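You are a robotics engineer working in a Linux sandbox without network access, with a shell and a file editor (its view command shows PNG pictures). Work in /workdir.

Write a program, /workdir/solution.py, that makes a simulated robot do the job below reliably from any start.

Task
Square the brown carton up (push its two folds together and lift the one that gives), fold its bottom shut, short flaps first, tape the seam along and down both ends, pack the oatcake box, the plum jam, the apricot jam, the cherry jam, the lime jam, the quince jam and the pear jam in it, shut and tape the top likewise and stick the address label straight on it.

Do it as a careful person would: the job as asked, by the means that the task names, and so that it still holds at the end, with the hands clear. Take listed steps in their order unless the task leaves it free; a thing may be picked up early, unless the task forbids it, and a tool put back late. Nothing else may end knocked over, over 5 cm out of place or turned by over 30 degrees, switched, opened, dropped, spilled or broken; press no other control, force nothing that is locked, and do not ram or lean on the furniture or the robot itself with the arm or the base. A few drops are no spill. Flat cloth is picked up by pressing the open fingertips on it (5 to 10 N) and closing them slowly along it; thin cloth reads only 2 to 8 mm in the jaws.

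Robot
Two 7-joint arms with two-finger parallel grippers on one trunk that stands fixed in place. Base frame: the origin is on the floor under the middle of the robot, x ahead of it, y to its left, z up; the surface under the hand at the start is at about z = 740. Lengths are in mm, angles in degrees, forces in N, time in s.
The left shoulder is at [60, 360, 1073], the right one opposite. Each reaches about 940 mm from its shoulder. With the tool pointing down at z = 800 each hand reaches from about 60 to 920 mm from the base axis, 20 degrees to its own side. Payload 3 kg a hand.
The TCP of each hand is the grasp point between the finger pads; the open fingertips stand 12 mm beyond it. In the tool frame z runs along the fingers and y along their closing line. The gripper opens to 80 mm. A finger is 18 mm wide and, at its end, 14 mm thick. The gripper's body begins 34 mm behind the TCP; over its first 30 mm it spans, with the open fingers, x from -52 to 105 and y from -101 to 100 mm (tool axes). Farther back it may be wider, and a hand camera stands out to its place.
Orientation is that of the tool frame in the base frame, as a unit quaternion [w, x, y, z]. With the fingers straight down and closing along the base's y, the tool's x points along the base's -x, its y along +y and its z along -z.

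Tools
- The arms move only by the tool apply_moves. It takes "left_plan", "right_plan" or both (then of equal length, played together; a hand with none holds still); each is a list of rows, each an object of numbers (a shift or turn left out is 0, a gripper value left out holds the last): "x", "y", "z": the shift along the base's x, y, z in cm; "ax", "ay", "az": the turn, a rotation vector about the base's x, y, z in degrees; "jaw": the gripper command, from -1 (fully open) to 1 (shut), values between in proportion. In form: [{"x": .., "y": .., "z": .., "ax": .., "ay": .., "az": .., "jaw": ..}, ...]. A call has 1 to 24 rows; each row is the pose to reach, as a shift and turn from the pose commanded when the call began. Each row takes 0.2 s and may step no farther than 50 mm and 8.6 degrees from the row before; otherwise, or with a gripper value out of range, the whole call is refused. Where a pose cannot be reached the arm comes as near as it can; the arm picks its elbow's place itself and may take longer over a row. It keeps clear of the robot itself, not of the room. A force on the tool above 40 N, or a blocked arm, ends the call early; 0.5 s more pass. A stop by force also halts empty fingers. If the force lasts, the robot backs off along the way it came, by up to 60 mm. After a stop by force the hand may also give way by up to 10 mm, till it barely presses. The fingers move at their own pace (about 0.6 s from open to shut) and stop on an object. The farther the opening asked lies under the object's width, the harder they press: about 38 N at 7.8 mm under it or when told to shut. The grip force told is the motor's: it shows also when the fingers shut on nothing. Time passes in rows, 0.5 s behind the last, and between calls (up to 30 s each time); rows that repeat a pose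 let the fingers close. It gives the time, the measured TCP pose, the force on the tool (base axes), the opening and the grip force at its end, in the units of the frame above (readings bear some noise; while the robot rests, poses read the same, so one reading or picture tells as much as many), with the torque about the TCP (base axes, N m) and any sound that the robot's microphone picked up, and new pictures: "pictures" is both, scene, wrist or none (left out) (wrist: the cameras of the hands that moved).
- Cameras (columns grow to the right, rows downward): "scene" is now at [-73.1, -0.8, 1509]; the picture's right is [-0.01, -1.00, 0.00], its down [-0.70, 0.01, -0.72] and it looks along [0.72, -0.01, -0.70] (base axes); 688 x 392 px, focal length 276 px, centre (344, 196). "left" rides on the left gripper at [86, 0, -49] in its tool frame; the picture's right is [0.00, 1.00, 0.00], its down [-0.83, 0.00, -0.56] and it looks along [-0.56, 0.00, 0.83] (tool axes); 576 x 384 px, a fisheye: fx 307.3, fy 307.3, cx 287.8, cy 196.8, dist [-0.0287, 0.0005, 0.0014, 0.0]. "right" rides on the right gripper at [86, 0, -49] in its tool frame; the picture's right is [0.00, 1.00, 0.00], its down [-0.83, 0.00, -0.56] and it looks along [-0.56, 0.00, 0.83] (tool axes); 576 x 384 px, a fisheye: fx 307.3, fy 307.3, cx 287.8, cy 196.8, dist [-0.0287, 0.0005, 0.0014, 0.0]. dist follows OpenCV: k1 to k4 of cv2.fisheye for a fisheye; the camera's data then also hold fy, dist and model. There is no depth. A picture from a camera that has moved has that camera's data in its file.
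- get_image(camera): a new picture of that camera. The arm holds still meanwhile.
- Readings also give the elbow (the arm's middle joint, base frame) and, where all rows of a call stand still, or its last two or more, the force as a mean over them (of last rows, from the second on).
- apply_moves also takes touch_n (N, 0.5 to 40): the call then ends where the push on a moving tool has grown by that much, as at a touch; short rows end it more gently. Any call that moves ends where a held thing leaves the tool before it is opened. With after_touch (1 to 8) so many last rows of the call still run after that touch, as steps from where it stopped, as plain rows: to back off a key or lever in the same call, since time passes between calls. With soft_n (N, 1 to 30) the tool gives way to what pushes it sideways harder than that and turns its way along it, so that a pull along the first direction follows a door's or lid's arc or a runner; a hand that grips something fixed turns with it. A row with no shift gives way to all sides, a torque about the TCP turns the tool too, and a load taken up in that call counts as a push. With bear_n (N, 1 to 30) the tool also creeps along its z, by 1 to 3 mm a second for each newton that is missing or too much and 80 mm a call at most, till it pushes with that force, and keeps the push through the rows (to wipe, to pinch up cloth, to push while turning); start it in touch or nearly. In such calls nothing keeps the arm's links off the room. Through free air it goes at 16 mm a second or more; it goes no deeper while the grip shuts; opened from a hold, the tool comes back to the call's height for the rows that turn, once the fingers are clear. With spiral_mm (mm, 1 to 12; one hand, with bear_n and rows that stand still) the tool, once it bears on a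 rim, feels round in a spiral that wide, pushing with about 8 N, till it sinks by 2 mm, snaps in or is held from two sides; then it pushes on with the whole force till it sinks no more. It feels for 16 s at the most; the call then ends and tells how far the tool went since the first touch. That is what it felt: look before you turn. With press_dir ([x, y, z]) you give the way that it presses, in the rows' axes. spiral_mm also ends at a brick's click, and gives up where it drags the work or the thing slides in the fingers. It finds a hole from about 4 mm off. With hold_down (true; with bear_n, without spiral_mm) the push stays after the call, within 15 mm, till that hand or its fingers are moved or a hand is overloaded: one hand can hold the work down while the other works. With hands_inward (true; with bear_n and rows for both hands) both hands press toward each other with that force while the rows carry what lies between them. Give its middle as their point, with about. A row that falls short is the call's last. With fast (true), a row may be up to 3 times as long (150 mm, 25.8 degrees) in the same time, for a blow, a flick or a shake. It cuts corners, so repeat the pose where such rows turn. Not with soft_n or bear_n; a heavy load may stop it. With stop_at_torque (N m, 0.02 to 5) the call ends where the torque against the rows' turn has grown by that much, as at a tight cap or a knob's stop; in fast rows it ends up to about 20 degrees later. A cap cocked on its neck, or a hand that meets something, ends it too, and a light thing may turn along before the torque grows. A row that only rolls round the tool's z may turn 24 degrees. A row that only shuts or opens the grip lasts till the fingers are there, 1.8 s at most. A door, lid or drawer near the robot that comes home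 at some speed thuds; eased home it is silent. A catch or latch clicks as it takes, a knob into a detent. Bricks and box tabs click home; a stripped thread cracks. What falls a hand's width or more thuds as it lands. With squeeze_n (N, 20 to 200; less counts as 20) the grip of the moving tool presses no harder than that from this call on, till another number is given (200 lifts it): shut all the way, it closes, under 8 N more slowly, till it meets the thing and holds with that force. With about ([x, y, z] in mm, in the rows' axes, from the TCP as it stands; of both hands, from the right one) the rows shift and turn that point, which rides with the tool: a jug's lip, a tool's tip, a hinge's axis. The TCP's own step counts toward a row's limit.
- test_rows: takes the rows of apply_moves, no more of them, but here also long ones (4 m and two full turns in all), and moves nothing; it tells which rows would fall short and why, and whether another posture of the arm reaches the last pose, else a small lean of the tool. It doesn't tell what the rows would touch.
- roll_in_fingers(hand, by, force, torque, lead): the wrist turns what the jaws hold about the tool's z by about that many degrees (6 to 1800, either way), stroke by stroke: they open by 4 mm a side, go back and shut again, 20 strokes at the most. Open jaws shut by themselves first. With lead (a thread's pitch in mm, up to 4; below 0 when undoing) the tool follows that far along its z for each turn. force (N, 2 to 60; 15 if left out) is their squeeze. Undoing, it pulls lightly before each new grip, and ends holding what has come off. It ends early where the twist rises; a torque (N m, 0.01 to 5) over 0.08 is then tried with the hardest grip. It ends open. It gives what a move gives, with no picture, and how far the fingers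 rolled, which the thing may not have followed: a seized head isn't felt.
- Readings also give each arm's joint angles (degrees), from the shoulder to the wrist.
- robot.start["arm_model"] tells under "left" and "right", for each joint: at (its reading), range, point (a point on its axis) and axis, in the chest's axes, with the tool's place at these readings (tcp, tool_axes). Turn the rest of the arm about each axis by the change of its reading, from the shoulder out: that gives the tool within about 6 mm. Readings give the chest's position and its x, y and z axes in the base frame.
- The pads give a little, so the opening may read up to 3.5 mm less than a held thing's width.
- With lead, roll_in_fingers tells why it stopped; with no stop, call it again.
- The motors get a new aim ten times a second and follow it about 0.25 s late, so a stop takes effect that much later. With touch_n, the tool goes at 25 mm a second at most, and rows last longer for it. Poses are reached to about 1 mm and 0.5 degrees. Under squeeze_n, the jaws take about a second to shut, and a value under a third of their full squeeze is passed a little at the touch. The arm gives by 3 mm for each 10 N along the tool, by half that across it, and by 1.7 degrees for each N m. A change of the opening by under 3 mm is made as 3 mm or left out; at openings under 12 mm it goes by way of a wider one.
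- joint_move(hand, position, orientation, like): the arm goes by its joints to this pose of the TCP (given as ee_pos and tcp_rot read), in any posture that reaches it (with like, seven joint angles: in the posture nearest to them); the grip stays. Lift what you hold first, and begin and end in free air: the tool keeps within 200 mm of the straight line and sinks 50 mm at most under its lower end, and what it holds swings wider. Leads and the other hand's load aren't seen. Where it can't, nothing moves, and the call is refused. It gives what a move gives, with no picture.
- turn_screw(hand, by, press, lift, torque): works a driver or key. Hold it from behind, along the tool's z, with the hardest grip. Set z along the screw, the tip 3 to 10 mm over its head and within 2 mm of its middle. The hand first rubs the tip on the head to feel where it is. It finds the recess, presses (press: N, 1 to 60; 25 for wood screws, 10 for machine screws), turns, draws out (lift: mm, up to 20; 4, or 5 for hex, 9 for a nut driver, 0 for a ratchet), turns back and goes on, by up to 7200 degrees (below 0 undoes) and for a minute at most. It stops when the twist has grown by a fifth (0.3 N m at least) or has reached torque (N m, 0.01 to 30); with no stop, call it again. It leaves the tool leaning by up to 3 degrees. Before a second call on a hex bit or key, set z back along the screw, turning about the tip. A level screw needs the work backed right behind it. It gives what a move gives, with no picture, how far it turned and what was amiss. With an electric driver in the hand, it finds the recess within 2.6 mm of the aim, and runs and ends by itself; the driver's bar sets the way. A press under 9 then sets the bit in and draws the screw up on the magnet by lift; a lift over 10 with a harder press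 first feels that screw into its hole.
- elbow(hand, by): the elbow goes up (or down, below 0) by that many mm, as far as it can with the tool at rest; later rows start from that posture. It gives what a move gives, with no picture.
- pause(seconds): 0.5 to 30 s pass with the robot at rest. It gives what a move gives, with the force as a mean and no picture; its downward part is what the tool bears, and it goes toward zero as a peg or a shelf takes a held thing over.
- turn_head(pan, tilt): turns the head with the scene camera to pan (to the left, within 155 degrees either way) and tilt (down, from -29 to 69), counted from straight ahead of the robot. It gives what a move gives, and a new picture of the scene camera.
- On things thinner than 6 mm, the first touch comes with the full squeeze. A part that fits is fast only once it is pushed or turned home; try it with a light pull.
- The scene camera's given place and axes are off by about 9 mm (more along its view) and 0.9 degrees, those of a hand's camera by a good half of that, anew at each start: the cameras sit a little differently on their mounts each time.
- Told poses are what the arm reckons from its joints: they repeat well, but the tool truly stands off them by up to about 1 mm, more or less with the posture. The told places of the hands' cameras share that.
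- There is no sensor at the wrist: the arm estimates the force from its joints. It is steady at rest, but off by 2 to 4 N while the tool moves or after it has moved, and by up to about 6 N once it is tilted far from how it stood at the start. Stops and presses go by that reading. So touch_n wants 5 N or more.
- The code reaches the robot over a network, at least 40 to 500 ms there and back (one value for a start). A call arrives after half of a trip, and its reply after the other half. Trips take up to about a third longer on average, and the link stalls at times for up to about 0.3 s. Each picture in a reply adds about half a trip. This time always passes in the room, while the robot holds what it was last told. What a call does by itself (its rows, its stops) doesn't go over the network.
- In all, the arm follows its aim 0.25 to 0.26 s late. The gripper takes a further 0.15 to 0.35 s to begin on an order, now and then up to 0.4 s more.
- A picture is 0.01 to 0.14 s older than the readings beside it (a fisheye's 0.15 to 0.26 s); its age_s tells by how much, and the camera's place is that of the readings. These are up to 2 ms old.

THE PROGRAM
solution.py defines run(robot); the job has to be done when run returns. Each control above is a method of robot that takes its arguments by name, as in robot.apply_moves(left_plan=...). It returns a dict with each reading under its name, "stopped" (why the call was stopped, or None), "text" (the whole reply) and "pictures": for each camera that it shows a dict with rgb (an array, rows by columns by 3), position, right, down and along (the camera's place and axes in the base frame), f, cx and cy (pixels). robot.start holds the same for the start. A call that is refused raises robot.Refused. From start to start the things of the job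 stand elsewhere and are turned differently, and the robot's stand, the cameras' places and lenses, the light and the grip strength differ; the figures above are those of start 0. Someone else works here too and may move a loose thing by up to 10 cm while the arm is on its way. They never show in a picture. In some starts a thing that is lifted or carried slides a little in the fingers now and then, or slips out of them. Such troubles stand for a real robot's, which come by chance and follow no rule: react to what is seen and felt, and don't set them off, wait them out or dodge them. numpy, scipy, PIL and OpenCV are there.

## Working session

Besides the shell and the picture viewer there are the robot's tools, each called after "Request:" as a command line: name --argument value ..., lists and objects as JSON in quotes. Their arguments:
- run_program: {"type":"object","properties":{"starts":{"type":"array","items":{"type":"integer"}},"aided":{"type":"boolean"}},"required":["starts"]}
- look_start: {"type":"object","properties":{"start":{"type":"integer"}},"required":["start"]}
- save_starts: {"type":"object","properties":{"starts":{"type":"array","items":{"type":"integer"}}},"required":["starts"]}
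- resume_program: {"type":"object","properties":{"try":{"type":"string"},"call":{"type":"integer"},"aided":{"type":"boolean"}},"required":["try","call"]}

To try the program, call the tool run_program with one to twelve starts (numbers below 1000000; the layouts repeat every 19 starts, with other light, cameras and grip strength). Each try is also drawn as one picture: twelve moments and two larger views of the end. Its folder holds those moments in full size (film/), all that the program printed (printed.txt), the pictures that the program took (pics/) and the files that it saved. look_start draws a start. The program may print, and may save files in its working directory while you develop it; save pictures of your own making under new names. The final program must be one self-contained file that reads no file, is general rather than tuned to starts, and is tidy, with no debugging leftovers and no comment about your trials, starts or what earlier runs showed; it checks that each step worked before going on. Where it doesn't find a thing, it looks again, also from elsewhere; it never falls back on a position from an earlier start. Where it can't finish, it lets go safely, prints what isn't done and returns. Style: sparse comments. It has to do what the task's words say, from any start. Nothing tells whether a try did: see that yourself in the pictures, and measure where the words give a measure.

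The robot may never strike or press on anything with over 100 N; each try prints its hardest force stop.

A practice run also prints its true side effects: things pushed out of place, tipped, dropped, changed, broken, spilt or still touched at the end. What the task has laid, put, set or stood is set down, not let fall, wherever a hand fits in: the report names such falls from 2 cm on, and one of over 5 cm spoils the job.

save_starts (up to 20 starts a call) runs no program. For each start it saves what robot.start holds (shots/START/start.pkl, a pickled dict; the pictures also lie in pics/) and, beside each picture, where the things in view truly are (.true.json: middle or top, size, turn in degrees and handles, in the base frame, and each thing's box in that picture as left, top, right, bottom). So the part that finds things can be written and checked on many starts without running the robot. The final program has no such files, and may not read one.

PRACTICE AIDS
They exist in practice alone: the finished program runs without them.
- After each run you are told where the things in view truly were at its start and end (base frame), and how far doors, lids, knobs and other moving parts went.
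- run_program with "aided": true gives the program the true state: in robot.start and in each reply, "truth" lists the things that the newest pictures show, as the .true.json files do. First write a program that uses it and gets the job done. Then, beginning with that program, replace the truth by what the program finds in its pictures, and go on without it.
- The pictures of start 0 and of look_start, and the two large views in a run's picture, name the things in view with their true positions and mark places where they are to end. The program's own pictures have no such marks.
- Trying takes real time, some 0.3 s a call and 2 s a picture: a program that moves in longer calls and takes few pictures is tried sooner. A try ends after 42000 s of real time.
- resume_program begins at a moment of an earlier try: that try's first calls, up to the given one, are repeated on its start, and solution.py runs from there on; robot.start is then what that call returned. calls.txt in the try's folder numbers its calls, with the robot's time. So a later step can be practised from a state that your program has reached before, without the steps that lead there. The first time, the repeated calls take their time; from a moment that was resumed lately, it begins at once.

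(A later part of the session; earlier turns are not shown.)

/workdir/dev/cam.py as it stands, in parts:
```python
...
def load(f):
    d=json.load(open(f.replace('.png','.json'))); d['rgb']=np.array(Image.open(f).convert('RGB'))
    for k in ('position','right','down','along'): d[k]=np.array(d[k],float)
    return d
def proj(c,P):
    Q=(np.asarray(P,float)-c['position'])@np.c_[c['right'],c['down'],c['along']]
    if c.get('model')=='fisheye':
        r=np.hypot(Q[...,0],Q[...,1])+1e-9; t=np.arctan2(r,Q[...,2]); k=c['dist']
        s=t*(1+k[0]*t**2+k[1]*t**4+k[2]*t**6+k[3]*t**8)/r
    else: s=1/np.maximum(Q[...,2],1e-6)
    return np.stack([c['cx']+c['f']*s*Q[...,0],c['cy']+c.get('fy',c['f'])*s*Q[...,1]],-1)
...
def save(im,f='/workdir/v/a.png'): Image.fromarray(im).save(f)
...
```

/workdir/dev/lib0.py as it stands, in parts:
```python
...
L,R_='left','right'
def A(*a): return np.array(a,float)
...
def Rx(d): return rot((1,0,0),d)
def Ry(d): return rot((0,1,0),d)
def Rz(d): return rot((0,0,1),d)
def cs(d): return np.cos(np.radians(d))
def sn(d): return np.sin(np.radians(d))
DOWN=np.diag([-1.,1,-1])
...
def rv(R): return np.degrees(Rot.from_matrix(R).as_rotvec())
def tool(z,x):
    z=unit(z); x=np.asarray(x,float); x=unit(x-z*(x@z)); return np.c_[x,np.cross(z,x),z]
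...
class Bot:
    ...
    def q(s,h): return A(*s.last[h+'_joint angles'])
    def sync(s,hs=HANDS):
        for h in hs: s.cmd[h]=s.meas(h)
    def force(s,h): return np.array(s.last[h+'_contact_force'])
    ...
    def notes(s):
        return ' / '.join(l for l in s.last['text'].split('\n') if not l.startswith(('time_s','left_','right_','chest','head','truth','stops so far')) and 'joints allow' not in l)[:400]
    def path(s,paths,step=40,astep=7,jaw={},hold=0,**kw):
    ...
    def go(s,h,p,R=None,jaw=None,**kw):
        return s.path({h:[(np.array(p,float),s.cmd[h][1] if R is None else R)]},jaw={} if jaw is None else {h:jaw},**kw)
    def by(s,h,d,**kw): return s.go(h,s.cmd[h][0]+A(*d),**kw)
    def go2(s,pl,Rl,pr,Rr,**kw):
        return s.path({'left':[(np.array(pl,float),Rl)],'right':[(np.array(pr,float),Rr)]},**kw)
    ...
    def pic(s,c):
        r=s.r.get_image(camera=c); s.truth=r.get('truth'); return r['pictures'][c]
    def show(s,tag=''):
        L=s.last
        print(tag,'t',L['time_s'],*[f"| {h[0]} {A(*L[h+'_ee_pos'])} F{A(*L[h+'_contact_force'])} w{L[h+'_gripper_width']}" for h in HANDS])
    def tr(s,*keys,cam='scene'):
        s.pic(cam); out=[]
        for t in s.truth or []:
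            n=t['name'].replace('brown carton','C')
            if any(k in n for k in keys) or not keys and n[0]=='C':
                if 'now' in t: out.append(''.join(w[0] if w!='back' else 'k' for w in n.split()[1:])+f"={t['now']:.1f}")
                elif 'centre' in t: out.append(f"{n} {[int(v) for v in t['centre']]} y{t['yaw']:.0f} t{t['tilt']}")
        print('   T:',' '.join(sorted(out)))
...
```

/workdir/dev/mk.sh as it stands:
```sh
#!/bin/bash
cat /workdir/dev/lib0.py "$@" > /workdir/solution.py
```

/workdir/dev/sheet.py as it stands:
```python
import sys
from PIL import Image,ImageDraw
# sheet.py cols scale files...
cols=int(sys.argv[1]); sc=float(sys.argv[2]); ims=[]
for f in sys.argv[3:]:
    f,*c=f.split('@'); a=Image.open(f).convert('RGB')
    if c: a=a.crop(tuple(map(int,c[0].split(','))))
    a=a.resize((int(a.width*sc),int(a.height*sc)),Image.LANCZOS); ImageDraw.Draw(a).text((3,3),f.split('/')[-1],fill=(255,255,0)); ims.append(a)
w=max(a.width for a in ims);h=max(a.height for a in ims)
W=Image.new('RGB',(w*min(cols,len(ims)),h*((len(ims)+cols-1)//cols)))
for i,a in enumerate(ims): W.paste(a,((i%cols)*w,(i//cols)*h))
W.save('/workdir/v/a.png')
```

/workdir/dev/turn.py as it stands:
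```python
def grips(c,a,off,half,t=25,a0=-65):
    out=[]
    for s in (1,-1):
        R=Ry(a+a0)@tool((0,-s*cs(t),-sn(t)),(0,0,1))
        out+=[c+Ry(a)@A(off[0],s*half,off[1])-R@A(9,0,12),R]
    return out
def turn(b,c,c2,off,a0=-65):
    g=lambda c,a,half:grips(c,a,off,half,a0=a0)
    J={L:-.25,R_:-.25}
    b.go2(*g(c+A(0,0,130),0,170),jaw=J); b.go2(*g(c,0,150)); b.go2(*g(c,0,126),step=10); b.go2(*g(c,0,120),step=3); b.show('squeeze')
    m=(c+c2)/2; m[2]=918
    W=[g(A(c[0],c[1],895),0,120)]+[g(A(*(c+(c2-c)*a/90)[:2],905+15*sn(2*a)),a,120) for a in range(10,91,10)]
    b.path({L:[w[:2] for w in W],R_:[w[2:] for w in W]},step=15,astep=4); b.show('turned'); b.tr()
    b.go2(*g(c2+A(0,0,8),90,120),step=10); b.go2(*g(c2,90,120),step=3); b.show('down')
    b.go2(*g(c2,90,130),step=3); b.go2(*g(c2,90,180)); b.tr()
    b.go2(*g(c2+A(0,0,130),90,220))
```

Request:
resume_program --try "013_start0" --call 96 --aided true

```text
start 0: the program ran to its end; ended at 174 s after 26 calls; force stops 0; side effects: parcel right is still touched; parcel left is still touched; picture: runs/018_start0/film.png
truly, at the start (base frame, mm): oatcake box middle [719.0, 250.0, 770.0], turned 57.0 degrees; brown carton inside top [675.0, 70.0, 828.0], turned -90.0 degrees; plum jam middle [765.0, 368.0, 772.0], turned 77.0 degrees; apricot jam middle [563.0, 234.0, 772.0], turned 22.0 degrees; cherry jam middle [625.0, 432.0, 772.0], turned -41.0 degrees; lime jam middle [599.0, -341.0, 772.0], turned 100.0 degrees; quince jam middle [593.0, -466.0, 772.0], turned -20.0 degrees; pear jam middle [690.0, -287.0, 772.0], turned -75.0 degrees; address label middle [845.0, 295.0, 815.0], turned -90.0 degrees; brown carton back bottom flap middle [626.0, -100.0, 752.0],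 turned to 0.0 degrees (shut 90.0, open 0.0); brown carton back wall middle [720.0, -100.0, 752.0], turned to 178.0 degrees (shut 90.0, open 0.0); brown carton back top flap middle [814.0, -100.0, 752.0], turned to 0.0 degrees (shut 90.0, open 0.0); blue tape gun middle [834.0, -371.0, 769.0], turned 10.0 degrees; brown carton left bottom flap middle [630.0, 105.0, 749.0], turned to 0.0 degrees (shut 90.0, open 0.0); brown carton left wall middle [720.0, 105.0, 749.0], turned to 2.0 degrees (shut 90.0, open 0.0); brown carton front bottom flap middle [626.0, 70.0, 742.0], turned to 0.0 degrees (shut 90.0, open 0.0)
truly, at the end (base frame, mm): brown carton middle [693.0, -35.0, 796.0], turned -96.0 degrees; oatcake box middle [730.0, 480.0, 770.0], turned 90.0 degrees; brown carton inside top [661.0, -58.0, 885.0], turned -96.0 degrees; plum jam middle [765.0, 368.0, 772.0], turned 77.0 degrees; apricot jam middle [570.0, 350.0, 772.0], turned -69.0 degrees; cherry jam middle [625.0, 432.0, 772.0], turned -41.0 degrees; lime jam middle [599.0, -341.0, 772.0], turned 100.0 degrees; quince jam middle [593.0, -466.0, 772.0], turned -20.0 degrees; pear jam middle [660.0, -519.0, 772.0], turned 15.0 degrees; address label middle [845.0, 295.0, 815.0], turned -90.0 degrees; brown carton left wall middle [720.0, 86.0, 916.0], turned to 111.1 degrees (shut 90.0, open 0.0); brown carton left bottom flap middle [631.0, 91.0, 930.0], turned to 0.0 degrees (shut 90.0, open 0.0); brown carton right wall middle [694.0, -146.0, 846.0], turned to 111.1 degrees (shut 90.0, open 0.0); brown carton left top flap middle [809.0, 80.0, 902.0], turned to 0.0 degrees (shut 90.0, open 0.0); brown carton right top flap middle [783.0, -152.0, 832.0], turned to -0.1 degrees (shut 90.0, open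 0.0); brown carton back wall middle [721.0, -26.0, 967.0], turned to 68.9 degrees (shut 90.0, open 0.0)
truly, parts that move: brown carton back bottom flap turns from 90 (shut) to 0 (open) degrees: 0 at the start, 0 to 0.1 on the way, 0.1 at the end; brown carton back wall turns from 90 (shut) to 0 (open) degrees: 178 at the start, 68.9 to 178 on the way, 68.9 at the end; brown carton back top flap turns from 90 (shut) to 0 (open) degrees: 0 at the start, 0 to 0.1 on the way, 0.1 at the end; brown carton left bottom flap turns from 90 (shut) to 0 (open) degrees: 0 at the start, 0 to 0 on the way, 0 at the end; brown carton left wall turns from 90 (shut) to 0 (open) degrees: 2 at the start, 2 to 111.1 on the way, 111.1 at the end; brown carton front bottom flap turns from 90 (shut) to 0 (open) degrees: 0 at the start, 0 to 0 on the way, 0 at the end; brown carton right wall turns from 90 (shut) to 0 (open) degrees: 90.4 at the start, 90.2 to 111.1 on the way, 111.1 at the end; brown carton right bottom flap turns from 90 (shut) to 0 (open) degrees: -0.1 at the start, -0.1 to -0.1 on the way, -0.1 at the end
0 [ 4.2 14.1 -4.7] [  0.4 -13.9  -3.3] [('r', [716, -150, 904], 90.4, [0.01, 0.0]), ('l', [719, 94, 904], 90.4, [0.01, 0.0])]
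-30 [ 3.9 14.4 -4.6] [  1.1 -14.8  -2.1] [('r', [686, -149, 903], 90.5, [0.01, 0.0]), ('l', [689, 94, 904], 90.5, [0.01, 0.0])]
-60 [ 2.8 15.  -3.6] [  0.2 -15.   -2.2] [('r', [657, -149, 904], 90.4, [0.01, 0.0]), ('l', [659, 95, 904], 90.4, [0.01, 0.0])]
-100 [ 4.  15.7 -4.5] [  1.1 -14.2  -3.6] [('r', [616, -149, 904], 90.4, [0.01, 0.0]), ('l', [619, 95, 904], 90.4, [0.01, 0.0])]
0 [ 2.3 14.1 -2. ] [ -0.3 -13.8  -2.2] [('r', [716, -150, 904], 90.2, [0.01, 0.0]), ('l', [718, 94, 903], 90.2, [0.01, 0.0])]
-10 [ 3.3 14.3 -3.8] [  0.4 -14.7  -3.7] [('r', [716, -149, 914], 90.2, [0.01, -0.17]), ('l', [719, 95, 914], 90.2, [0.01, -0.17])]
-20 [ 2.5 14.1 -2.1] [ -0.1 -13.6  -2.3] [('r', [716, -149, 914], 90.4, [0.01, -0.34]), ('l', [718, 95, 914], 90.4, [0.01, -0.34])]
-30 [ 3.2 14.  -3.6] [  1.  -15.2  -1.7] [('r', [716, -149, 913], 90.3, [0.01, -0.5]), ('l', [718, 94, 914], 90.3, [0.01, -0.5])]
0 [ 3.5 13.6 -3.1] [  0.  -13.9  -2.2] [('r', [716, -149, 914], 90.3, [0.01, 0.0]), ('l', [719, 95, 913], 90.3, [0.01, 0.0])]
18 [ 4.6 14.6 -2.9] [  0.4 -13.6  -2.8] [('r', [716, -149, 914], 90.5, [0.01, 0.31]), ('l', [719, 95, 914], 90.5, [0.01, 0.31])]
19 [ 6.5  5.5 -2.2] [-0.8 -4.6 -3.2] [('l', [719, 86, 916], 110.7, [0.06, 0.15]), ('r', [695, -146, 845], 110.7, [0.06, 0.15])]
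20 [ 4.9  5.  -2.8] [-0.3 -4.1 -1.8] [('l', [720, 86, 916], 111.1, [0.06, 0.16]), ('r', [694, -146, 846], 111.1, [0.06, 0.16])]
```

```bash
cd /workdir; tail -12 runs/018_start0/calls.txt | cut -c1-250; ls runs/018_start0/film; python3 dev/sheet.py 2 1 runs/017_start0/pics/138_right.png runs/018_start0/film/11*.png
```

```text
111 162.0 s apply_moves
112 162.2 s get_image
113 164.0 s apply_moves
114 164.2 s get_image
115 168.1 s apply_moves
116 168.3 s get_image
117 171.1 s apply_moves
118 171.3 s get_image
119 172.2 s apply_moves
120 172.4 s get_image
121 173.4 s apply_moves
122 173.6 s get_image
00_143s.png
01_149s.png
02_151s.png
03_155s.png
04_158s.png
05_160s.png
06_162s.png
07_164s.png
08_168s.png
09_172s.png
10_174s.png
11_174s.png
```

View /workdir/v/a.png

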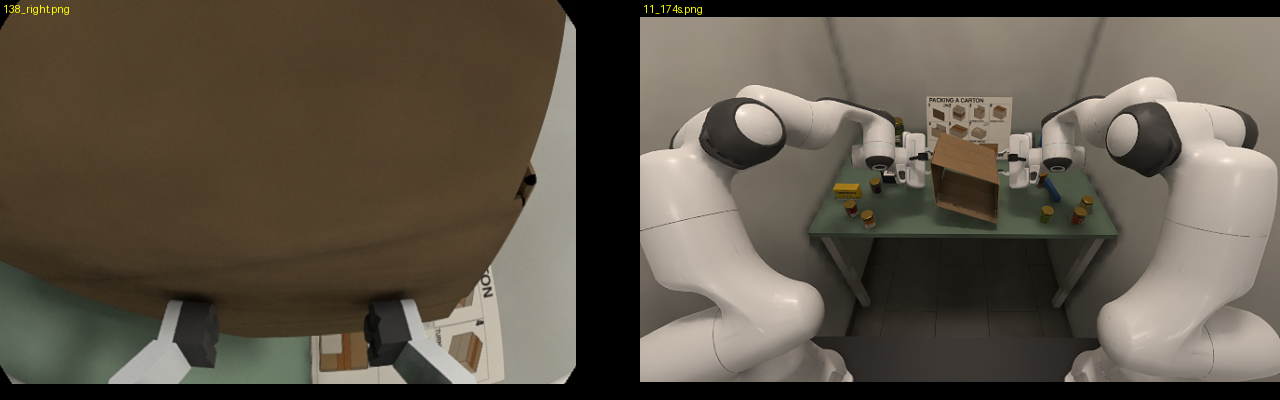

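```bash
cd /workdir; cat > dev/e1.py <<'E'
def st(b,tag):
    b.pic('scene'); T={t['name'][13:]:t for t in b.truth if 'wall' in t['name']}
    w=list(T.items())[0]
    print(tag,b.force(L),b.force(R_),b.q(L),w[0][0],[int(v) for v in w[1]['centre']],w[1]['now'],w[1]['axis'][1:])
    return abs(w[1]['now']-90)<8
def run(robot):
    b=Bot(robot)
    c=A(715,-27,828.5); g=lambda c,a,half:grips(c,a,(0,0),half,t=15,a0=-90)
    b.go2(*g(c,0,135),step=5,jaw={L:-.9,R_:-.9}); H=114.5
    b.go2(*g(c,0,126),step=5)
    b.go2(*g(c,0,H),step=3)
    b.go2(*g(A(c[0],c[1],915),0,H),step=8); st(b,0)
    for a in range(10,91,10):
        b.go2(*g(A(c[0],c[1],915),a,H),astep=3)
        if not st(b,a): break
E
dev/mk.sh dev/turn.py dev/e1.py
```

```text
(no output)
```

Request:
resume_program --try "013_start0" --call 96 --aided true

```text
start 0: the program ran to its end; ended at 167 s after 23 calls; force stops 3, the hardest at 40 N; side effects: parcel right is still touched; parcel left is still touched; picture: runs/019_start0/film.png
truly, at the start (base frame, mm): oatcake box middle [719.0, 250.0, 770.0], turned 57.0 degrees; brown carton inside top [675.0, 70.0, 828.0], turned -90.0 degrees; plum jam middle [765.0, 368.0, 772.0], turned 77.0 degrees; apricot jam middle [563.0, 234.0, 772.0], turned 22.0 degrees; cherry jam middle [625.0, 432.0, 772.0], turned -41.0 degrees; lime jam middle [599.0, -341.0, 772.0], turned 100.0 degrees; quince jam middle [593.0, -466.0, 772.0], turned -20.0 degrees; pear jam middle [690.0, -287.0, 772.0], turned -75.0 degrees; address label middle [845.0, 295.0, 815.0], turned -90.0 degrees; brown carton back bottom flap middle [626.0, -100.0, 752.0], turned to 0.0 degrees (shut 90.0, open 0.0); brown carton back wall middle [720.0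, -100.0, 752.0], turned to 178.0 degrees (shut 90.0, open 0.0); brown carton back top flap middle [814.0, -100.0, 752.0], turned to 0.0 degrees (shut 90.0, open 0.0); blue tape gun middle [834.0, -371.0, 769.0], turned 10.0 degrees; brown carton left bottom flap middle [630.0, 105.0, 749.0], turned to 0.0 degrees (shut 90.0, open 0.0); brown carton left wall middle [720.0, 105.0, 749.0], turned to 2.0 degrees (shut 90.0, open 0.0); brown carton front bottom flap middle [626.0, 70.0, 742.0], turned to 0.0 degrees (shut 90.0, open 0.0)
truly, at the end (base frame, mm): brown carton middle [620.0, -27.0, 901.0], turned -90.0 degrees; oatcake box middle [730.0, 480.0, 770.0], turned 90.0 degrees; plum jam middle [765.0, 368.0, 772.0], turned 77.0 degrees; apricot jam middle [570.0, 350.0, 772.0], turned -69.0 degrees; cherry jam middle [625.0, 432.0, 772.0], turned -41.0 degrees; lime jam middle [599.0, -341.0, 772.0], turned 100.0 degrees; quince jam middle [593.0, -466.0, 772.0], turned -20.0 degrees; pear jam middle [660.0, -519.0, 772.0], turned 15.0 degrees; address label middle [845.0, 295.0, 815.0], turned -90.0 degrees; brown carton left wall middle [708.0, 95.0, 907.0], turned to 90.5 degrees (shut 90.0, open 0.0); brown carton right wall middle [706.0, -149.0, 910.0], turned to 90.5 degrees (shut 90.0, open 0.0); brown carton right top flap middle [714.0, -150.0, 820.0], turned to -0.1 degrees (shut 90.0, open 0.0); brown carton left top flap middle [716.0, 94.0, 818.0], turned to 0.0 degrees (shut 90.0, open 0.0); brown carton left bottom flap middle [700.0, 96.0, 997.0], turned to 0.0 degrees (shut 90.0, open 0.0); brown carton right bottom flap middle [698.0, -148.0, 999.0], turned to -0.1 degrees (shut 90.0, open 0.0); brown carton back wall middle [793.0, -26.0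, 916.0], turned to 89.5 degrees (shut 90.0, open 0.0)
truly, parts that move: brown carton back bottom flap turns from 90 (shut) to 0 (open) degrees: 0 at the start, 0 to 0.1 on the way, 0.1 at the end; brown carton back wall turns from 90 (shut) to 0 (open) degrees: 178 at the start, 89.2 to 178 on the way, 89.5 at the end; brown carton back top flap turns from 90 (shut) to 0 (open) degrees: 0 at the start, 0 to 0.1 on the way, 0.1 at the end; brown carton left bottom flap turns from 90 (shut) to 0 (open) degrees: 0 at the start, 0 to 0 on the way, 0 at the end; brown carton left wall turns from 90 (shut) to 0 (open) degrees: 2 at the start, 2 to 90.8 on the way, 90.5 at the end; brown carton front bottom flap turns from 90 (shut) to 0 (open) degrees: 0 at the start, 0 to 0 on the way, 0 at the end; brown carton right wall turns from 90 (shut) to 0 (open) degrees: 90.4 at the start, 89.8 to 90.8 on the way, 90.5 at the end; brown carton right bottom flap turns from 90 (shut) to 0 (open) degrees: -0.1 at the start, -0.1 to -0.1 on the way, -0.1 at the end
  note: stopped in row 6 (right hand): the force on the tool passed its limit at 40 N (the readings are from after the stop); the commanded pose is now the measured one
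  note: stopped in row 2 (left hand): the force on the tool passed its limit at 40 N (the readings are from after the stop); the commanded pose is now the measured one
  note: stopped in row 5 (right hand): the force on the tool passed its limit at 40 N (the readings are from after the stop); the commanded pose is now the measured one
0 [ 2.3 15.  -4.8] [  0.2 -15.5  -2.1] [-28.3  53.   42.4 101.3  85.5  54.9 -59.2] l [723, 95, 904] 90.4 [0.02, -0.1]
10 [ 2.3 14.9 -3.4] [ -0.5 -15.4  -2.4] [-27.4  51.4  41.8 101.7  85.2  52.8 -48.4] l [721, 95, 903] 90.2 [0.02, 0.07]
20 [ 3.6 16.2 -4.5] [  1.  -14.7  -3.3] [-26.3  50.2  40.8 101.7  83.9  51.8 -36.8] l [719, 95, 903] 90.4 [0.02, 0.24]
30 [ 3.3 16.8 -3.9] [  1.4 -14.6  -2.9] [-25.2  49.   39.8 101.7  82.3  51.  -25.3] l [717, 95, 903] 90.6 [0.01, 0.41]
40 [ 2.4 14.6 -2.3] [  0.2 -14.4  -1.9] [-23.9  48.   38.4 101.3  80.   50.9 -12.9] l [716, 95, 903] 90.7 [0.01, 0.56]
50 [ 2.9 14.4 -3.8] [  0.6 -15.2  -2.3] [-22.5  47.5  36.8 100.4  77.2  51.9  -0.4] l [714, 95, 903] 90.6 [0.02, 0.7]
60 [ 4.1 14.8 -3. ] [  0.9 -15.2  -1.6] [-21.   46.9  35.2  99.6  74.6  52.6  11.8] l [712, 95, 903] 90.6 [0.02, 0.81]
70 [ 3.7 15.2 -3.8] [  0.9 -15.4  -2.9] [-19.8  46.8  33.6  98.5  72.   54.5  23.7] l [711, 95, 904] 90.8 [0.01, 0.9]
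80 [ 3.6 15.1 -3.3] [  2.  -15.3  -2.7] [-18.7  46.9  32.   97.1  69.5  56.9  35.3] l [709, 95, 906] 90.6 [0.01, 0.96]
90 [ 3.6 15.8 -2.8] [  0.8 -14.9  -1.7] [-17.5  47.4  30.5  95.3  67.2  59.9  46.8] l [708, 95, 907] 90.5 [0.01, 1.0]
```

```bash
cd /workdir; ls v pics | head -30; ls runs/00[2-7]*/pics | head -80 | tr '\n' ' '
```

```text
pics:

v:
a.png
runs/002_start0/pics: 000_left.json 000_left.png 000_right.json 000_right.png 000_scene.json 000_scene.png 002_right.json 002_right.png 003_right.json 003_right.png 005_right.json 005_right.png 006_left.json 006_left.png 007_scene.json 007_scene.png  runs/003_start0/pics: 000_left.json 000_left.png 000_right.json 000_right.png 000_scene.json 000_scene.png 002_right.json 002_right.png 003_right.json 003_right.png 005_right.json 005_right.png 009_right.json 009_right.png 014_right.json 014_right.png 019_left.json 019_left.png  runs/004_start0/pics: 000_left.json 000_left.png 000_right.json 000_right.png 000_scene.json 000_scene.png 003_right.json 003_right.png 006_right.json 006_right.png 007_scene.json 007_scene.png 009_scene.json 009_scene.png 011_left.json 011_left.png 015_left.json 015_left.png 019_left.json 019_left.png 026_scene.json 026_scene.png  runs/005_start0/pics: 000_left.json 000_left.png 000_right.json 000_right.png 000_scene.json 000_scene.png 037_scene.json 037_scene.png  runs/006_start0/pics: 000_left.json 000_left.png 000_right.json 000_right.png 000_scene.json 000_scene.png 003_left.json 
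```

```bash
cd /workdir; python3 - <<'E'
import sys; sys.path.insert(0,'dev')
from cam import *
import glob
best=[]
for f in glob.glob('runs/00[2-4]*/pics/*_[lr]*.png'):
    c=load(f); P=np.array([[990,170,760],[990,-190,760],[1030,170,1000],[1030,-190,1000.]]); u=proj(c,P)
    if (u>0).all() and (u[:,0]<576).all() and (u[:,1]<384).all(): best.append((cv2.contourArea(u[[0,1,3,2]].astype(np.float32)),f,u.min(0),u.max(0)))
best.sort(key=lambda a:-a[0]); print(best[:2])
_,f,a,b=best[0]
im=Image.open(f).crop((a[0]-30,a[1]-40,b[0]+30,b[1]+20)); im=im.resize((im.width*3,im.height*3),Image.LANCZOS); im.save('v/a.png')
E
```

```text
[(65911.57787592034, 'runs/002_start0/pics/002_right.png', array([150.72269769,  64.06387153]), array([502.06288593, 280.15588197])), (20504.099876419525, 'runs/004_start0/pics/015_left.png', array([326.60174247,  76.11426453]), array([507.16515369, 211.24628135]))]
```

View /workdir/v/a.png

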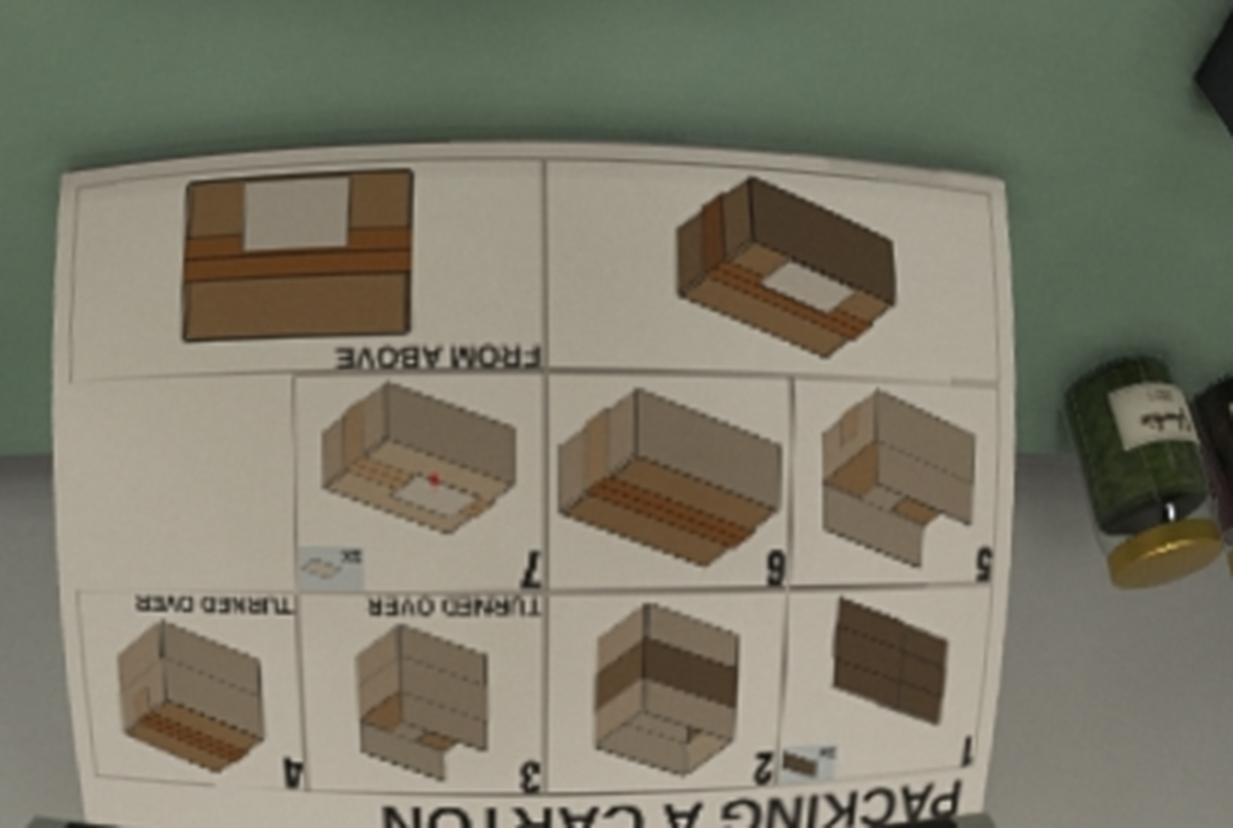

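```bash
cd /workdir; cat > dev/e1.py <<'E'
def st(b,tag):
    b.pic('scene'); T={t['name'][13:]:t for t in b.truth if 'wall' in t['name']}
    w=list(T.items())[0]
    print(tag,b.force(L),b.force(R_),w[0][0],[int(v) for v in w[1]['centre']],w[1]['now'],w[1]['axis'][1:])
    return abs(w[1]['now']-90)<8
def run(robot):
    b=Bot(robot)
    c=A(715,-27,828.5); g=lambda c,a,half:grips(c,a,(0,0),half,t=15,a0=-30)
    b.go2(*g(c,0,140),step=5,jaw={L:-.8,R_:-.8}); H=114.5
    b.go2(*g(c,0,126),step=5)
    b.go2(*g(c,0,H),step=3)
    b.go2(*g(A(c[0],c[1],912),0,H),step=15); st(b,0)
    for a in (30,60,90):
        b.go2(*g(A(c[0]-a*.5,c[1],912),a,H),astep=5)
        if not st(b,a): return
    c=A(670,-27,875.5)
    b.go2(*g(c+A(0,0,8),90,H),step=10); b.go2(*g(c,90,H),step=3); b.show('down')
    b.go2(*g(c,90,130),step=3); b.go2(*g(c,90,180)); b.tr()
    b.go2(*g(c+A(0,0,200),90,220))
    b.go2(A(670,200,1120),DOWN,A(670,-250,1120),DOWN); b.tr(); b.show()
E
dev/mk.sh dev/turn.py dev/e1.py
```

```text
(no output)
```

Request:
resume_program --try "013_start0" --call 96 --aided true

```text
start 0: the program ran to its end; ended at 172 s after 20 calls; force stops 0; side effects: none; picture: runs/020_start0/film.png
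truly, at the start (base frame, mm): oatcake box middle [719.0, 250.0, 770.0], turned 57.0 degrees; brown carton inside top [675.0, 70.0, 828.0], turned -90.0 degrees; plum jam middle [765.0, 368.0, 772.0], turned 77.0 degrees; apricot jam middle [563.0, 234.0, 772.0], turned 22.0 degrees; cherry jam middle [625.0, 432.0, 772.0], turned -41.0 degrees; lime jam middle [599.0, -341.0, 772.0], turned 100.0 degrees; quince jam middle [593.0, -466.0, 772.0], turned -20.0 degrees; pear jam middle [690.0, -287.0, 772.0], turned -75.0 degrees; address label middle [845.0, 295.0, 815.0], turned -90.0 degrees; brown carton back bottom flap middle [626.0, -100.0, 752.0], turned to 0.0 degrees (shut 90.0, open 0.0); brown carton back wall middle [720.0, -100.0, 752.0], turned to 178.0 degrees (shut 90.0, open 0.0); brown carton back top flap middle [814.0, -100.0, 752.0], turned to 0.0 degrees (shut 90.0, open 0.0); blue tape gun middle [834.0, -371.0, 769.0], turned 10.0 degrees; brown carton left bottom flap middle [630.0, 105.0, 749.0], turned to 0.0 degrees (shut 90.0, open 0.0); brown carton left wall middle [720.0, 105.0, 749.0], turned to 2.0 degrees (shut 90.0, open 0.0); brown carton front bottom flap middle [626.0, 70.0, 742.0], turned to 0.0 degrees (shut 90.0, open 0.0)
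truly, at the end (base frame, mm): brown carton middle [584.0, -27.0, 876.0], turned -90.0 degrees; oatcake box middle [730.0, 480.0, 770.0], turned 90.0 degrees; brown carton inside top [671.0, -27.0, 921.0], turned -90.0 degrees; plum jam middle [765.0, 368.0, 772.0], turned 77.0 degrees; apricot jam middle [570.0, 350.0, 772.0], turned -69.0 degrees; cherry jam middle [625.0, 432.0, 772.0], turned -41.0 degrees; lime jam middle [599.0, -341.0, 772.0], turned 100.0 degrees; quince jam middle [593.0, -466.0, 772.0], turned -20.0 degrees; pear jam middle [660.0, -519.0, 772.0], turned 15.0 degrees; address label middle [845.0, 295.0, 815.0], turned -90.0 degrees; brown carton right bottom flap middle [671.0, -149.0, 966.0], turned to -0.1 degrees (shut 90.0, open 0.0); brown carton left bottom flap middle [670.0, 95.0, 966.0], turned to 0.0 degrees (shut 90.0, open 0.0); brown carton right wall middle [671.0, -149.0, 876.0], turned to 89.9 degrees (shut 90.0, open 0.0); brown carton left wall middle [670.0, 95.0, 876.0], turned to 89.9 degrees (shut 90.0, open 0.0); brown carton front bottom flap middle [584.0, -27.0, 970.0], turned to 0.0 degrees (shut 90.0, open 0.0); brown carton back bottom flap middle [758.0, -27.0, 970.0], turned to 0.1 degrees (shut 90.0, open 0.0)
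truly, parts that move: brown carton back bottom flap turns from 90 (shut) to 0 (open) degrees: 0 at the start, 0 to 0.1 on the way, 0.1 at the end; brown carton back wall turns from 90 (shut) to 0 (open) degrees: 178 at the start, 89 to 178 on the way, 90.1 at the end; brown carton back top flap turns from 90 (shut) to 0 (open) degrees: 0 at the start, 0 to 0 on the way, 0 at the end; brown carton left bottom flap turns from 90 (shut) to 0 (open) degrees: 0 at the start, 0 to 0 on the way, 0 at the end; brown carton left wall turns from 90 (shut) to 0 (open) degrees: 2 at the start, 2 to 91 on the way, 89.9 at the end; brown carton front bottom flap turns from 90 (shut) to 0 (open) degrees: 0 at the start, 0 to 0 on the way, 0 at the end; brown carton right wall turns from 90 (shut) to 0 (open) degrees: 90.4 at the start, 89.9 to 91 on the way, 89.9 at the end; brown carton right bottom flap turns from 90 (shut) to 0 (open) degrees: -0.1 at the start, -0.1 to -0.1 on the way, -0.1 at the end
0 [ 3.3 14.2 -5.4] [  1.  -13.2  -3.1] l [719, 95, 911] 90.6 [0.01, 0.0]
30 [ 2.4 13.4 -2.9] [  0.2 -13.8  -2.9] l [704, 95, 911] 91.0 [0.01, 0.5]
60 [ 3.4 14.4 -3.1] [  1.7 -12.8  -2.1] l [688, 95, 909] 90.7 [0.01, 0.87]
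90 [ 2.3 14.3 -2.3] [  2.8 -14.9  -2.6] l [672, 95, 909] 90.0 [0.0, 1.0]
down t 160.0 | l [667.9 110.2 875.7] F[ 3.2 15.6  4.6] w72.0 | r [ 667.5 -164.9  874.8] F[  1.3 -15.6   4. ] w72.3
   T: C [584, -27, 876] y-90 t90 kw=90.1 lbf=0.0 ltf=0.0 lw=89.9 rbf=-0.1 rtf=-0.1 rw=89.9
   T: C [584, -27, 876] y-90 t90 fbf=0.0 kbf=0.1 kw=90.1 lbf=0.0 lw=89.9 rbf=-0.1 rw=89.9
 t 171.9 | l [ 670.   200.  1120.9] F[ 0.6  1.1 -0.3] w72.0 | r [ 670.3 -249.8 1119. ] F[ 0.4 -0.1  0.3] w72.3
```

```bash
cd /workdir; tail -2 runs/020_start0/calls.txt; cat > dev/e1.py <<'E'
def fp(piv,d,phi,r,R=DOWN,hw=14):
    e=d*sn(phi)+A(0,0,cs(phi)); n=-d*cs(phi)+A(0,0,sn(phi))
    p=piv+e*r+n*2
    return p-d*hw*np.clip((90-phi)/5,-1,1)+A(0,0,12),R
def run(robot):
    b=Bot(robot); h=R_
    piv=A(699,-149,923); d=A(0,1,0)
    b.go(h,fp(piv,d,0,60)[0]+A(0,-15,80),jaw=1); b.go(h,fp(piv,d,0,60)[0]+A(0,-15,0)); b.show()
    lo=0
    for top in (30,60,90,110,135):
        r=lambda f:60 if f<95 else 50
        b.path({h:[fp(piv,d,f,r(f)) for f in range(lo,top+1,5)]},hold=2); b.show(top); b.tr('bottom')
        b.path({h:[fp(piv,d,f,r(f)) for f in range(top,max(-15,top-75),-10)]},hold=2); b.tr('bottom'); lo=max(0,top-70)
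    b.by(h,(0,0,150)); b.last=robot.pause(seconds=20); b.tr()
E
dev/mk.sh dev/turn.py dev/e1.py
```

```text
115 171.9 s apply_moves
116 172.1 s get_image
```

Request:
resume_program --try "020_start0" --call 116 --aided true

```text
start 0: the program ran to its end; ended at 231 s after 26 calls; force stops 4, the hardest at 55 N; side effects: none; picture: runs/021_start0/film.png
truly, at the start (base frame, mm): oatcake box middle [719.0, 250.0, 770.0], turned 57.0 degrees; brown carton inside top [675.0, 70.0, 828.0], turned -90.0 degrees; plum jam middle [765.0, 368.0, 772.0], turned 77.0 degrees; apricot jam middle [563.0, 234.0, 772.0], turned 22.0 degrees; cherry jam middle [625.0, 432.0, 772.0], turned -41.0 degrees; lime jam middle [599.0, -341.0, 772.0], turned 100.0 degrees; quince jam middle [593.0, -466.0, 772.0], turned -20.0 degrees; pear jam middle [690.0, -287.0, 772.0], turned -75.0 degrees; address label middle [845.0, 295.0, 815.0], turned -90.0 degrees; brown carton back bottom flap middle [626.0, -100.0, 752.0], turned to 0.0 degrees (shut 90.0, open 0.0); brown carton back wall middle [720.0, -100.0, 752.0], turned to 178.0 degrees (shut 90.0, open 0.0); brown carton back top flap middle [814.0, -100.0, 752.0], turned to 0.0 degrees (shut 90.0, open 0.0); blue tape gun middle [834.0, -371.0, 769.0], turned 10.0 degrees; brown carton left bottom flap middle [630.0, 105.0, 749.0], turned to 0.0 degrees (shut 90.0, open 0.0); brown carton left wall middle [720.0, 105.0, 749.0], turned to 2.0 degrees (shut 90.0, open 0.0); brown carton front bottom flap middle [626.0, 70.0, 742.0], turned to 0.0 degrees (shut 90.0, open 0.0)
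truly, at the end (base frame, mm): brown carton middle [588.0, 29.0, 876.0], turned -86.0 degrees; oatcake box middle [730.0, 480.0, 770.0], turned 90.0 degrees; brown carton inside top [674.0, 35.0, 921.0], turned -86.0 degrees; plum jam middle [765.0, 368.0, 772.0], turned 77.0 degrees; apricot jam middle [570.0, 350.0, 772.0], turned -69.0 degrees; cherry jam middle [625.0, 432.0, 772.0], turned -41.0 degrees; lime jam middle [599.0, -341.0, 772.0], turned 100.0 degrees; quince jam middle [593.0, -466.0, 772.0], turned -20.0 degrees; pear jam middle [660.0, -519.0, 772.0], turned 15.0 degrees; address label middle [845.0, 295.0, 815.0], turned -90.0 degrees; brown carton right bottom flap middle [682.0, -57.0, 951.0], turned to 50.3 degrees (shut 90.0, open 0.0); brown carton left bottom flap middle [667.0, 153.0, 966.0], turned to -0.3 degrees (shut 90.0, open 0.0); brown carton back bottom flap middle [763.0, 34.0, 970.0], turned to -1.5 degrees (shut 90.0, open 0.0); brown carton front bottom flap middle [587.0, 29.0, 970.0], turned to -1.3 degrees (shut 90.0, open 0.0); brown carton right wall middle [683.0, -90.0, 876.0], turned to 87.5 degrees (shut 90.0, open 0.0); brown carton left wall middle [667.0, 153.0, 876.0], turned to 87.5 degrees (shut 90.0, open 0.0)
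truly, parts that move: brown carton back bottom flap turns from 90 (shut) to 0 (open) degrees: 0 at the start, -1.5 to 0.1 on the way, -1.5 at the end; brown carton back wall turns from 90 (shut) to 0 (open) degrees: 178 at the start, 89 to 178 on the way, 92.5 at the end; brown carton back top flap turns from 90 (shut) to 0 (open) degrees: 0 at the start, 0 to 0 on the way, 0 at the end; brown carton left bottom flap turns from 90 (shut) to 0 (open) degrees: 0 at the start, -0.3 to 0 on the way, -0.3 at the end; brown carton left wall turns from 90 (shut) to 0 (open) degrees: 2 at the start, 2 to 91 on the way, 87.5 at the end; brown carton front bottom flap turns from 90 (shut) to 0 (open) degrees: 0 at the start, -7 to 0.1 on the way, -1.3 at the end; brown carton right wall turns from 90 (shut) to 0 (open) degrees: 90.4 at the start, 86.4 to 91 on the way, 87.5 at the end; brown carton right bottom flap turns from 90 (shut) to 0 (open) degrees: -0.1 at the start, -0.1 to 91.7 on the way, 50.3 at the end
 t 175.0 | l [ 670.5  200.1 1120.1] F[ 0.1  0.4 -0.7] w72.0 | r [ 698.9 -180.4  994.9] F[-0.3 -0.1 -0.5] w13.8
30 t 177.5 | l [ 670.4  200.2 1120.2] F[ 0.   0.5 -0.6] w72.0 | r [ 698.9 -135.2  988.3] F[ 0.  -2.6  0.3] w0.0
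   T: fbf=0.0 kbf=0.1 lbf=0.0 rbf=2.8
   T: fbf=0.0 kbf=0.1 lbf=0.0 rbf=1.4
60 t 183.8 | l [ 670.1  200.1 1120.3] F[ 0.   0.5 -0.6] w72.0 | r [ 699.8 -111.3  974.3] F[-1.  -3.1 11.5] w0.0
   T: fbf=0.0 kbf=0.1 lbf=0.0 rbf=7.5
   T: fbf=0.0 kbf=0.1 lbf=0.0 rbf=1.4
  note: stopped in row 19 (right hand): the force on the tool passed its limit at 47 N (the readings are from after the stop); the commanded pose is now the measured one
90 t 191.4 | l [ 670.1  200.1 1120.7] F[ 1.   0.8 -0.1] w72.0 | r [703.2 -98.6 973.6] F[ 0.  -0.5  4.5] w0.0
   T: fbf=0.0 kbf=0.1 lbf=-0.0 rbf=9.0
  note: stopped in row 2 (right hand): the force on the tool passed its limit at 48 N (the readings are from after the stop); the commanded pose is now the measured one
   T: fbf=0.1 kbf=0.1 lbf=-0.3 rbf=21.4
110 t 199.0 | l [ 669.7  200.2 1120.7] F[1.1 0.1 0.3] w72.0 | r [700.7 -85.7 937. ] F[-0.3  0.6 26.7] w0.3
   T: fbf=-7.0 kbf=-1.5 lbf=-0.3 rbf=91.7
   T: fbf=-1.4 kbf=-1.4 lbf=-0.3 rbf=49.9
  note: stopped in row 19 (right hand): the force on the tool passed its limit at 44 N (the readings are from after the stop); the commanded pose is now the measured one
135 t 206.9 | l [ 670.4  200.1 1120.3] F[ 1.4 -0.1  0.1] w72.0 | r [704.2 -87.2 940.8] F[-0.1  0.1  5.3] w0.0
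   T: fbf=-3.6 kbf=-1.5 lbf=-0.3 rbf=70.5
  note: stopped in row 3 (right hand): the force on the tool passed its limit at 55 N (the readings are from after the stop); the commanded pose is now the measured one
   T: fbf=-4.2 kbf=-1.5 lbf=-0.3 rbf=72.7
   T: C [588, 29, 876] y-86 t90 fbf=-1.3 kbf=-1.5 kw=92.5 lbf=-0.3 lw=87.5 rbf=50.3 rw=87.5
```

```bash
cd /workdir; cat > dev/flap.py <<'E'
def touch(piv,d,phi,r,R,w=0):
    e=d*sn(phi)+A(0,0,cs(phi)); n=-d*cs(phi)+A(0,0,sn(phi))
    k=-R.T@n; c=A(9*np.clip(k[0]*8,-1,1),(14+w/2)*np.clip(k[1]*8,-1,1),12)
    return piv+e*r+n*2-R@c,R
def shorts(b,c,zp):
    P={}
    for h,s in ((L,1),(R_,-1)):
        R=tool((0,-s*cs(30),-sn(30)),(0,0,1)); piv=A(c[0],c[1]+s*122,zp); d=A(0,-s,0)
        P[h]=[touch(piv,d,f,r,R) for f,r in zip(range(0,91,10),np.linspace(45,26,10))]
    b.path({h:[(P[h][0][0]+A(0,s*60,100),P[h][0][1]),(P[h][0][0]+A(0,s*30,0),P[h][0][1])] for h,s in ((L,1),(R_,-1))},jaw={L:0,R_:0})
    b.path({h:P[h][:6] for h in P},step=6,hold=2); b.show('50'); b.tr('bottom')
    b.path({h:P[h][6:]+[(P[h][-1][0]-A(0,0,3),P[h][0][1])] for h in P},step=6,hold=2); b.show('90'); b.tr('bottom')
    b.path({h:[(P[h][-1][0]+A(0,s*10,30),P[h][0][1]),(P[h][-1][0]+A(0,s*70,150),P[h][0][1])] for h,s in ((L,1),(R_,-1))}); b.tr()
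def longs(b,c,zp):
    P={}
    for h,s,dy,R in ((L,1,85,Rz(-90)@DOWN),(R_,-1,-85,Rz(90)@DOWN)):
        R=DOWN
        piv=A(c[0]+s*87,c[1]+dy,zp); d=A(-s,0,0)
        R=Rx(-s*15)@(Rz(-180)@DOWN if s>0 else DOWN)
        P[h]=[touch(piv,d,f,r,R) for f,r in zip(range(0,91,5),np.linspace(62,55,19))]
    b.path({h:[(P[h][0][0]+A(s*30,s*60,120),P[h][0][1]),(P[h][0][0]+A(s*20,0,0),P[h][0][1])] for h,s in ((L,1),(R_,-1))},jaw={L:1,R_:1})
    for i in range(0,19,3):
        ok=b.path({h:P[h][max(0,i-2):i+1] for h in P},step=5,hold=2); b.show(i*5); b.tr('bottom')
        if not ok: break
E
cat > dev/e1.py <<'E'
def run(robot):
    b=Bot(robot); c=A(671,-27)
    shorts(b,c,923)
    b.go2(A(700,200,1120),Rz(-90)@DOWN,A(600,-200,1120),DOWN)
    longs(b,c,927)
E
dev/mk.sh dev/flap.py dev/e1.py
```

```text
(no output)
```

Request:
resume_program --try "020_start0" --call 116 --aided true

```text
start 0: the program ran to its end; ended at 203 s after 16 calls; force stops 1, the hardest at 42 N; side effects: parcel back bottom is still touched; parcel front bottom is still touched; picture: runs/022_start0/film.png
truly, at the start (base frame, mm): oatcake box middle [719.0, 250.0, 770.0], turned 57.0 degrees; brown carton inside top [675.0, 70.0, 828.0], turned -90.0 degrees; plum jam middle [765.0, 368.0, 772.0], turned 77.0 degrees; apricot jam middle [563.0, 234.0, 772.0], turned 22.0 degrees; cherry jam middle [625.0, 432.0, 772.0], turned -41.0 degrees; lime jam middle [599.0, -341.0, 772.0], turned 100.0 degrees; quince jam middle [593.0, -466.0, 772.0], turned -20.0 degrees; pear jam middle [690.0, -287.0, 772.0], turned -75.0 degrees; address label middle [845.0, 295.0, 815.0], turned -90.0 degrees; brown carton back bottom flap middle [626.0, -100.0, 752.0], turned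 to 0.0 degrees (shut 90.0, open 0.0); brown carton back wall middle [720.0, -100.0, 752.0], turned to 178.0 degrees (shut 90.0, open 0.0); brown carton back top flap middle [814.0, -100.0, 752.0], turned to 0.0 degrees (shut 90.0, open 0.0); blue tape gun middle [834.0, -371.0, 769.0], turned 10.0 degrees; brown carton left bottom flap middle [630.0, 105.0, 749.0], turned to 0.0 degrees (shut 90.0, open 0.0); brown carton left wall middle [720.0, 105.0, 749.0], turned to 2.0 degrees (shut 90.0, open 0.0); brown carton front bottom flap middle [626.0, 70.0, 742.0], turned to 0.0 degrees (shut 90.0, open 0.0)
truly, at the end (base frame, mm): brown carton middle [589.0, -34.0, 876.0], turned -79.0 degrees; oatcake box middle [730.0, 480.0, 770.0], turned 90.0 degrees; brown carton inside top [674.0, -17.0, 921.0], turned -79.0 degrees; plum jam middle [765.0, 368.0, 772.0], turned 77.0 degrees; apricot jam middle [570.0, 350.0, 772.0], turned -69.0 degrees; cherry jam middle [625.0, 432.0, 772.0], turned -41.0 degrees; lime jam middle [599.0, -341.0, 772.0], turned 100.0 degrees; quince jam middle [593.0, -466.0, 772.0], turned -20.0 degrees; pear jam middle [660.0, -519.0, 772.0], turned 15.0 degrees; address label middle [845.0, 295.0, 815.0], turned -90.0 degrees; brown carton back bottom flap middle [759.0, -5.0, 970.0], turned to 1.7 degrees (shut 90.0, open 0.0); brown carton front bottom flap middle [590.0, -33.0, 970.0], turned to 1.7 degrees (shut 90.0, open 0.0); brown carton right bottom flap middle [693.0, -108.0, 953.0], turned to 46.0 degrees (shut 90.0, open 0.0); brown carton left bottom flap middle [656.0, 71.0, 954.0], turned to 44.1 degrees (shut 90.0, open 0.0); brown carton back wall middle [760.0, -4.0, 876.0], turned to 91.6 degrees (shut 90.0, open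 0.0); brown carton right wall middle [698.0, -139.0, 876.0], turned to 88.4 degrees (shut 90.0, open 0.0)
truly, parts that move: brown carton back bottom flap turns from 90 (shut) to 0 (open) degrees: 0 at the start, 0 to 2.9 on the way, 1.7 at the end; brown carton back wall turns from 90 (shut) to 0 (open) degrees: 178 at the start, 90 to 178 on the way, 91.6 at the end; brown carton back top flap turns from 90 (shut) to 0 (open) degrees: 0 at the start, 0 to 0 on the way, 0 at the end; brown carton left bottom flap turns from 90 (shut) to 0 (open) degrees: 0 at the start, 0 to 86.3 on the way, 44.1 at the end; brown carton left wall turns from 90 (shut) to 0 (open) degrees: 2 at the start, 2 to 90 on the way, 89.8 at the end; brown carton front bottom flap turns from 90 (shut) to 0 (open) degrees: 0 at the start, 0 to 2.8 on the way, 1.7 at the end; brown carton right bottom flap turns from 90 (shut) to 0 (open) degrees: -0.1 at the start, -0.1 to 90.1 on the way, 46 at the end; brown carton right wall turns from 90 (shut) to 0 (open) degrees: 89.9 at the start, 88.4 to 90 on the way, 88.4 at the end
50 t 180.6 | l [672.8  81.5 960.7] F[ 2.1 10.6 -0.9] w40.6 | r [ 672.5 -135.7  961.5] F[-0.6 -9.5 -0.4] w39.0
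   T: fbf=0.0 kbf=0.1 lbf=38.9 rbf=44.8
90 t 183.1 | l [671.6  74.1 940.4] F[3.  0.3 5.9] w40.6 | r [ 671.4 -128.4  939.2] F[ 0.2 -0.3  4.9] w39.0
   T: fbf=0.0 kbf=0.1 lbf=86.3 rbf=90.1
   T: C [583, -29, 876] y-90 t90 fbf=0.0 kbf=0.1 lbf=44.1 lw=90.0 rbf=46.0 rw=90.0
0 t 198.0 | l [ 768.8   61.2 1000.7] F[ 2.6  1.6 -0.1] w0.0 | r [ 573.  -115.7 1000.8] F[-0.4  0.7 -1.2] w0.0
   T: fbf=0.1 kbf=0.1 lbf=44.1 rbf=46.0
15 t 200.5 | l [ 759.    62.7 1001.4] F[15.8 13.9  0.1] w0.0 | r [ 585.4 -111.4 1000.8] F[-14.6 -12.5   3.8] w0.0
   T: fbf=2.8 kbf=2.9 lbf=44.1 rbf=46.0
  note: stopped in row 6 (left hand): the force on the tool passed its limit at 42 N (the readings are from after the stop); the commanded pose is now the measured one
30 t 202.5 | l [ 756.8   68.6 1001.7] F[ 4.   3.1 -0.8] w0.0 | r [ 593.2 -111.6 1000.4] F[-2.  -2.   1.8] w0.0
   T: fbf=1.7 kbf=1.7 lbf=44.1 rbf=46.0
```

```bash
cd /workdir; cat > dev/flap.py <<'E'
def jw(w): return float(np.clip(1-w/40,-1,1))
def finger(R,n,side,w):
    k=-R.T@n
    return A(9*np.clip(k[0]*8,-1,1),side*(w/2+7)+7*np.clip(k[1]*8,-1,1),12)
def touch(piv,d,phi,r,R,side=0,w=0):
    e=d*sn(phi)+A(0,0,cs(phi)); n=-d*cs(phi)+A(0,0,sn(phi))
    return piv+e*r+n*2-R@finger(R,n,side,w),R
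def rows(b,W,hold=0,**kw):
    # W: hand -> list of (p,R,width)
    N=len(next(iter(W.values()))); W={h:v+[v[-1]]*hold for h,v in W.items()}
    for i in range(0,N+hold,24):
        args={}
        for h in W:
            p0,R0=b.cmd[h]
            args[h+'_plan']=[dict(zip(('x','y','z','ax','ay','az','jaw'),map(float,[*(p-p0)/10,*rv(R@R0.T),jw(w)]))) for p,R,w in W[h][i:i+24]]
        b.last=b.r.apply_moves(**args,**kw)
        if b.last['stopped']: print('  note:',b.notes()); b.sync(W); return False
        for h in W: b.cmd[h]=W[h][i:i+24][-1][:2]
    return True
def shut(b,c,zp):
    P={}; S={L:1,R_:-1}; RR={}; sd={}
    for h,s in S.items():
        R=RR[h]=Ry(-28)@tool((0,-s*cs(14),-sn(14)),(0,0,1)); piv=A(c[0]+10,c[1]+s*122,zp); d=A(0,-s,0)
        sd[h]=-np.sign(R[0,1])
        P[h]=[touch(piv,d,f,r,R,sd[h],80) for f,r in zip(range(0,91,10),(60,58,55,50,44,38,33,31,30,30))]
        for p,_ in P[h]: p[0]=c[0]+64
    b.path({h:[(P[h][0][0]+A(0,s*70,100),RR[h]),(P[h][0][0]+A(0,s*30,0),RR[h])] for h,s in S.items()},jaw={L:-1,R_:-1})
    b.path({h:P[h][:6] for h in P},step=6,hold=2); b.show('50'); b.tr('bottom')
    b.path({h:P[h][6:]+[(P[h][-1][0]-A(0,0,6),RR[h])] for h in P},step=6,hold=2); b.show('90'); b.tr('bottom')
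    p0={h:b.cmd[h][0] for h in S}
    for ws in ((76,72,68,64,60),(56,52,48,44,40,36)):
        rows(b,{h:[(p0[h]+RR[h][:,1]*sd[h]*(80-w)/2,RR[h],w) for w in ws for _ in (0,1)] for h in S},hold=2); b.show(ws[-1]); b.tr()
E
cat > dev/e1.py <<'E'
def run(robot):
    b=Bot(robot); c=A(671,-27)
    shut(b,c,923); b.pic(L); b.pic(R_)
E
dev/mk.sh dev/flap.py dev/e1.py
```

```text
(no output)
```

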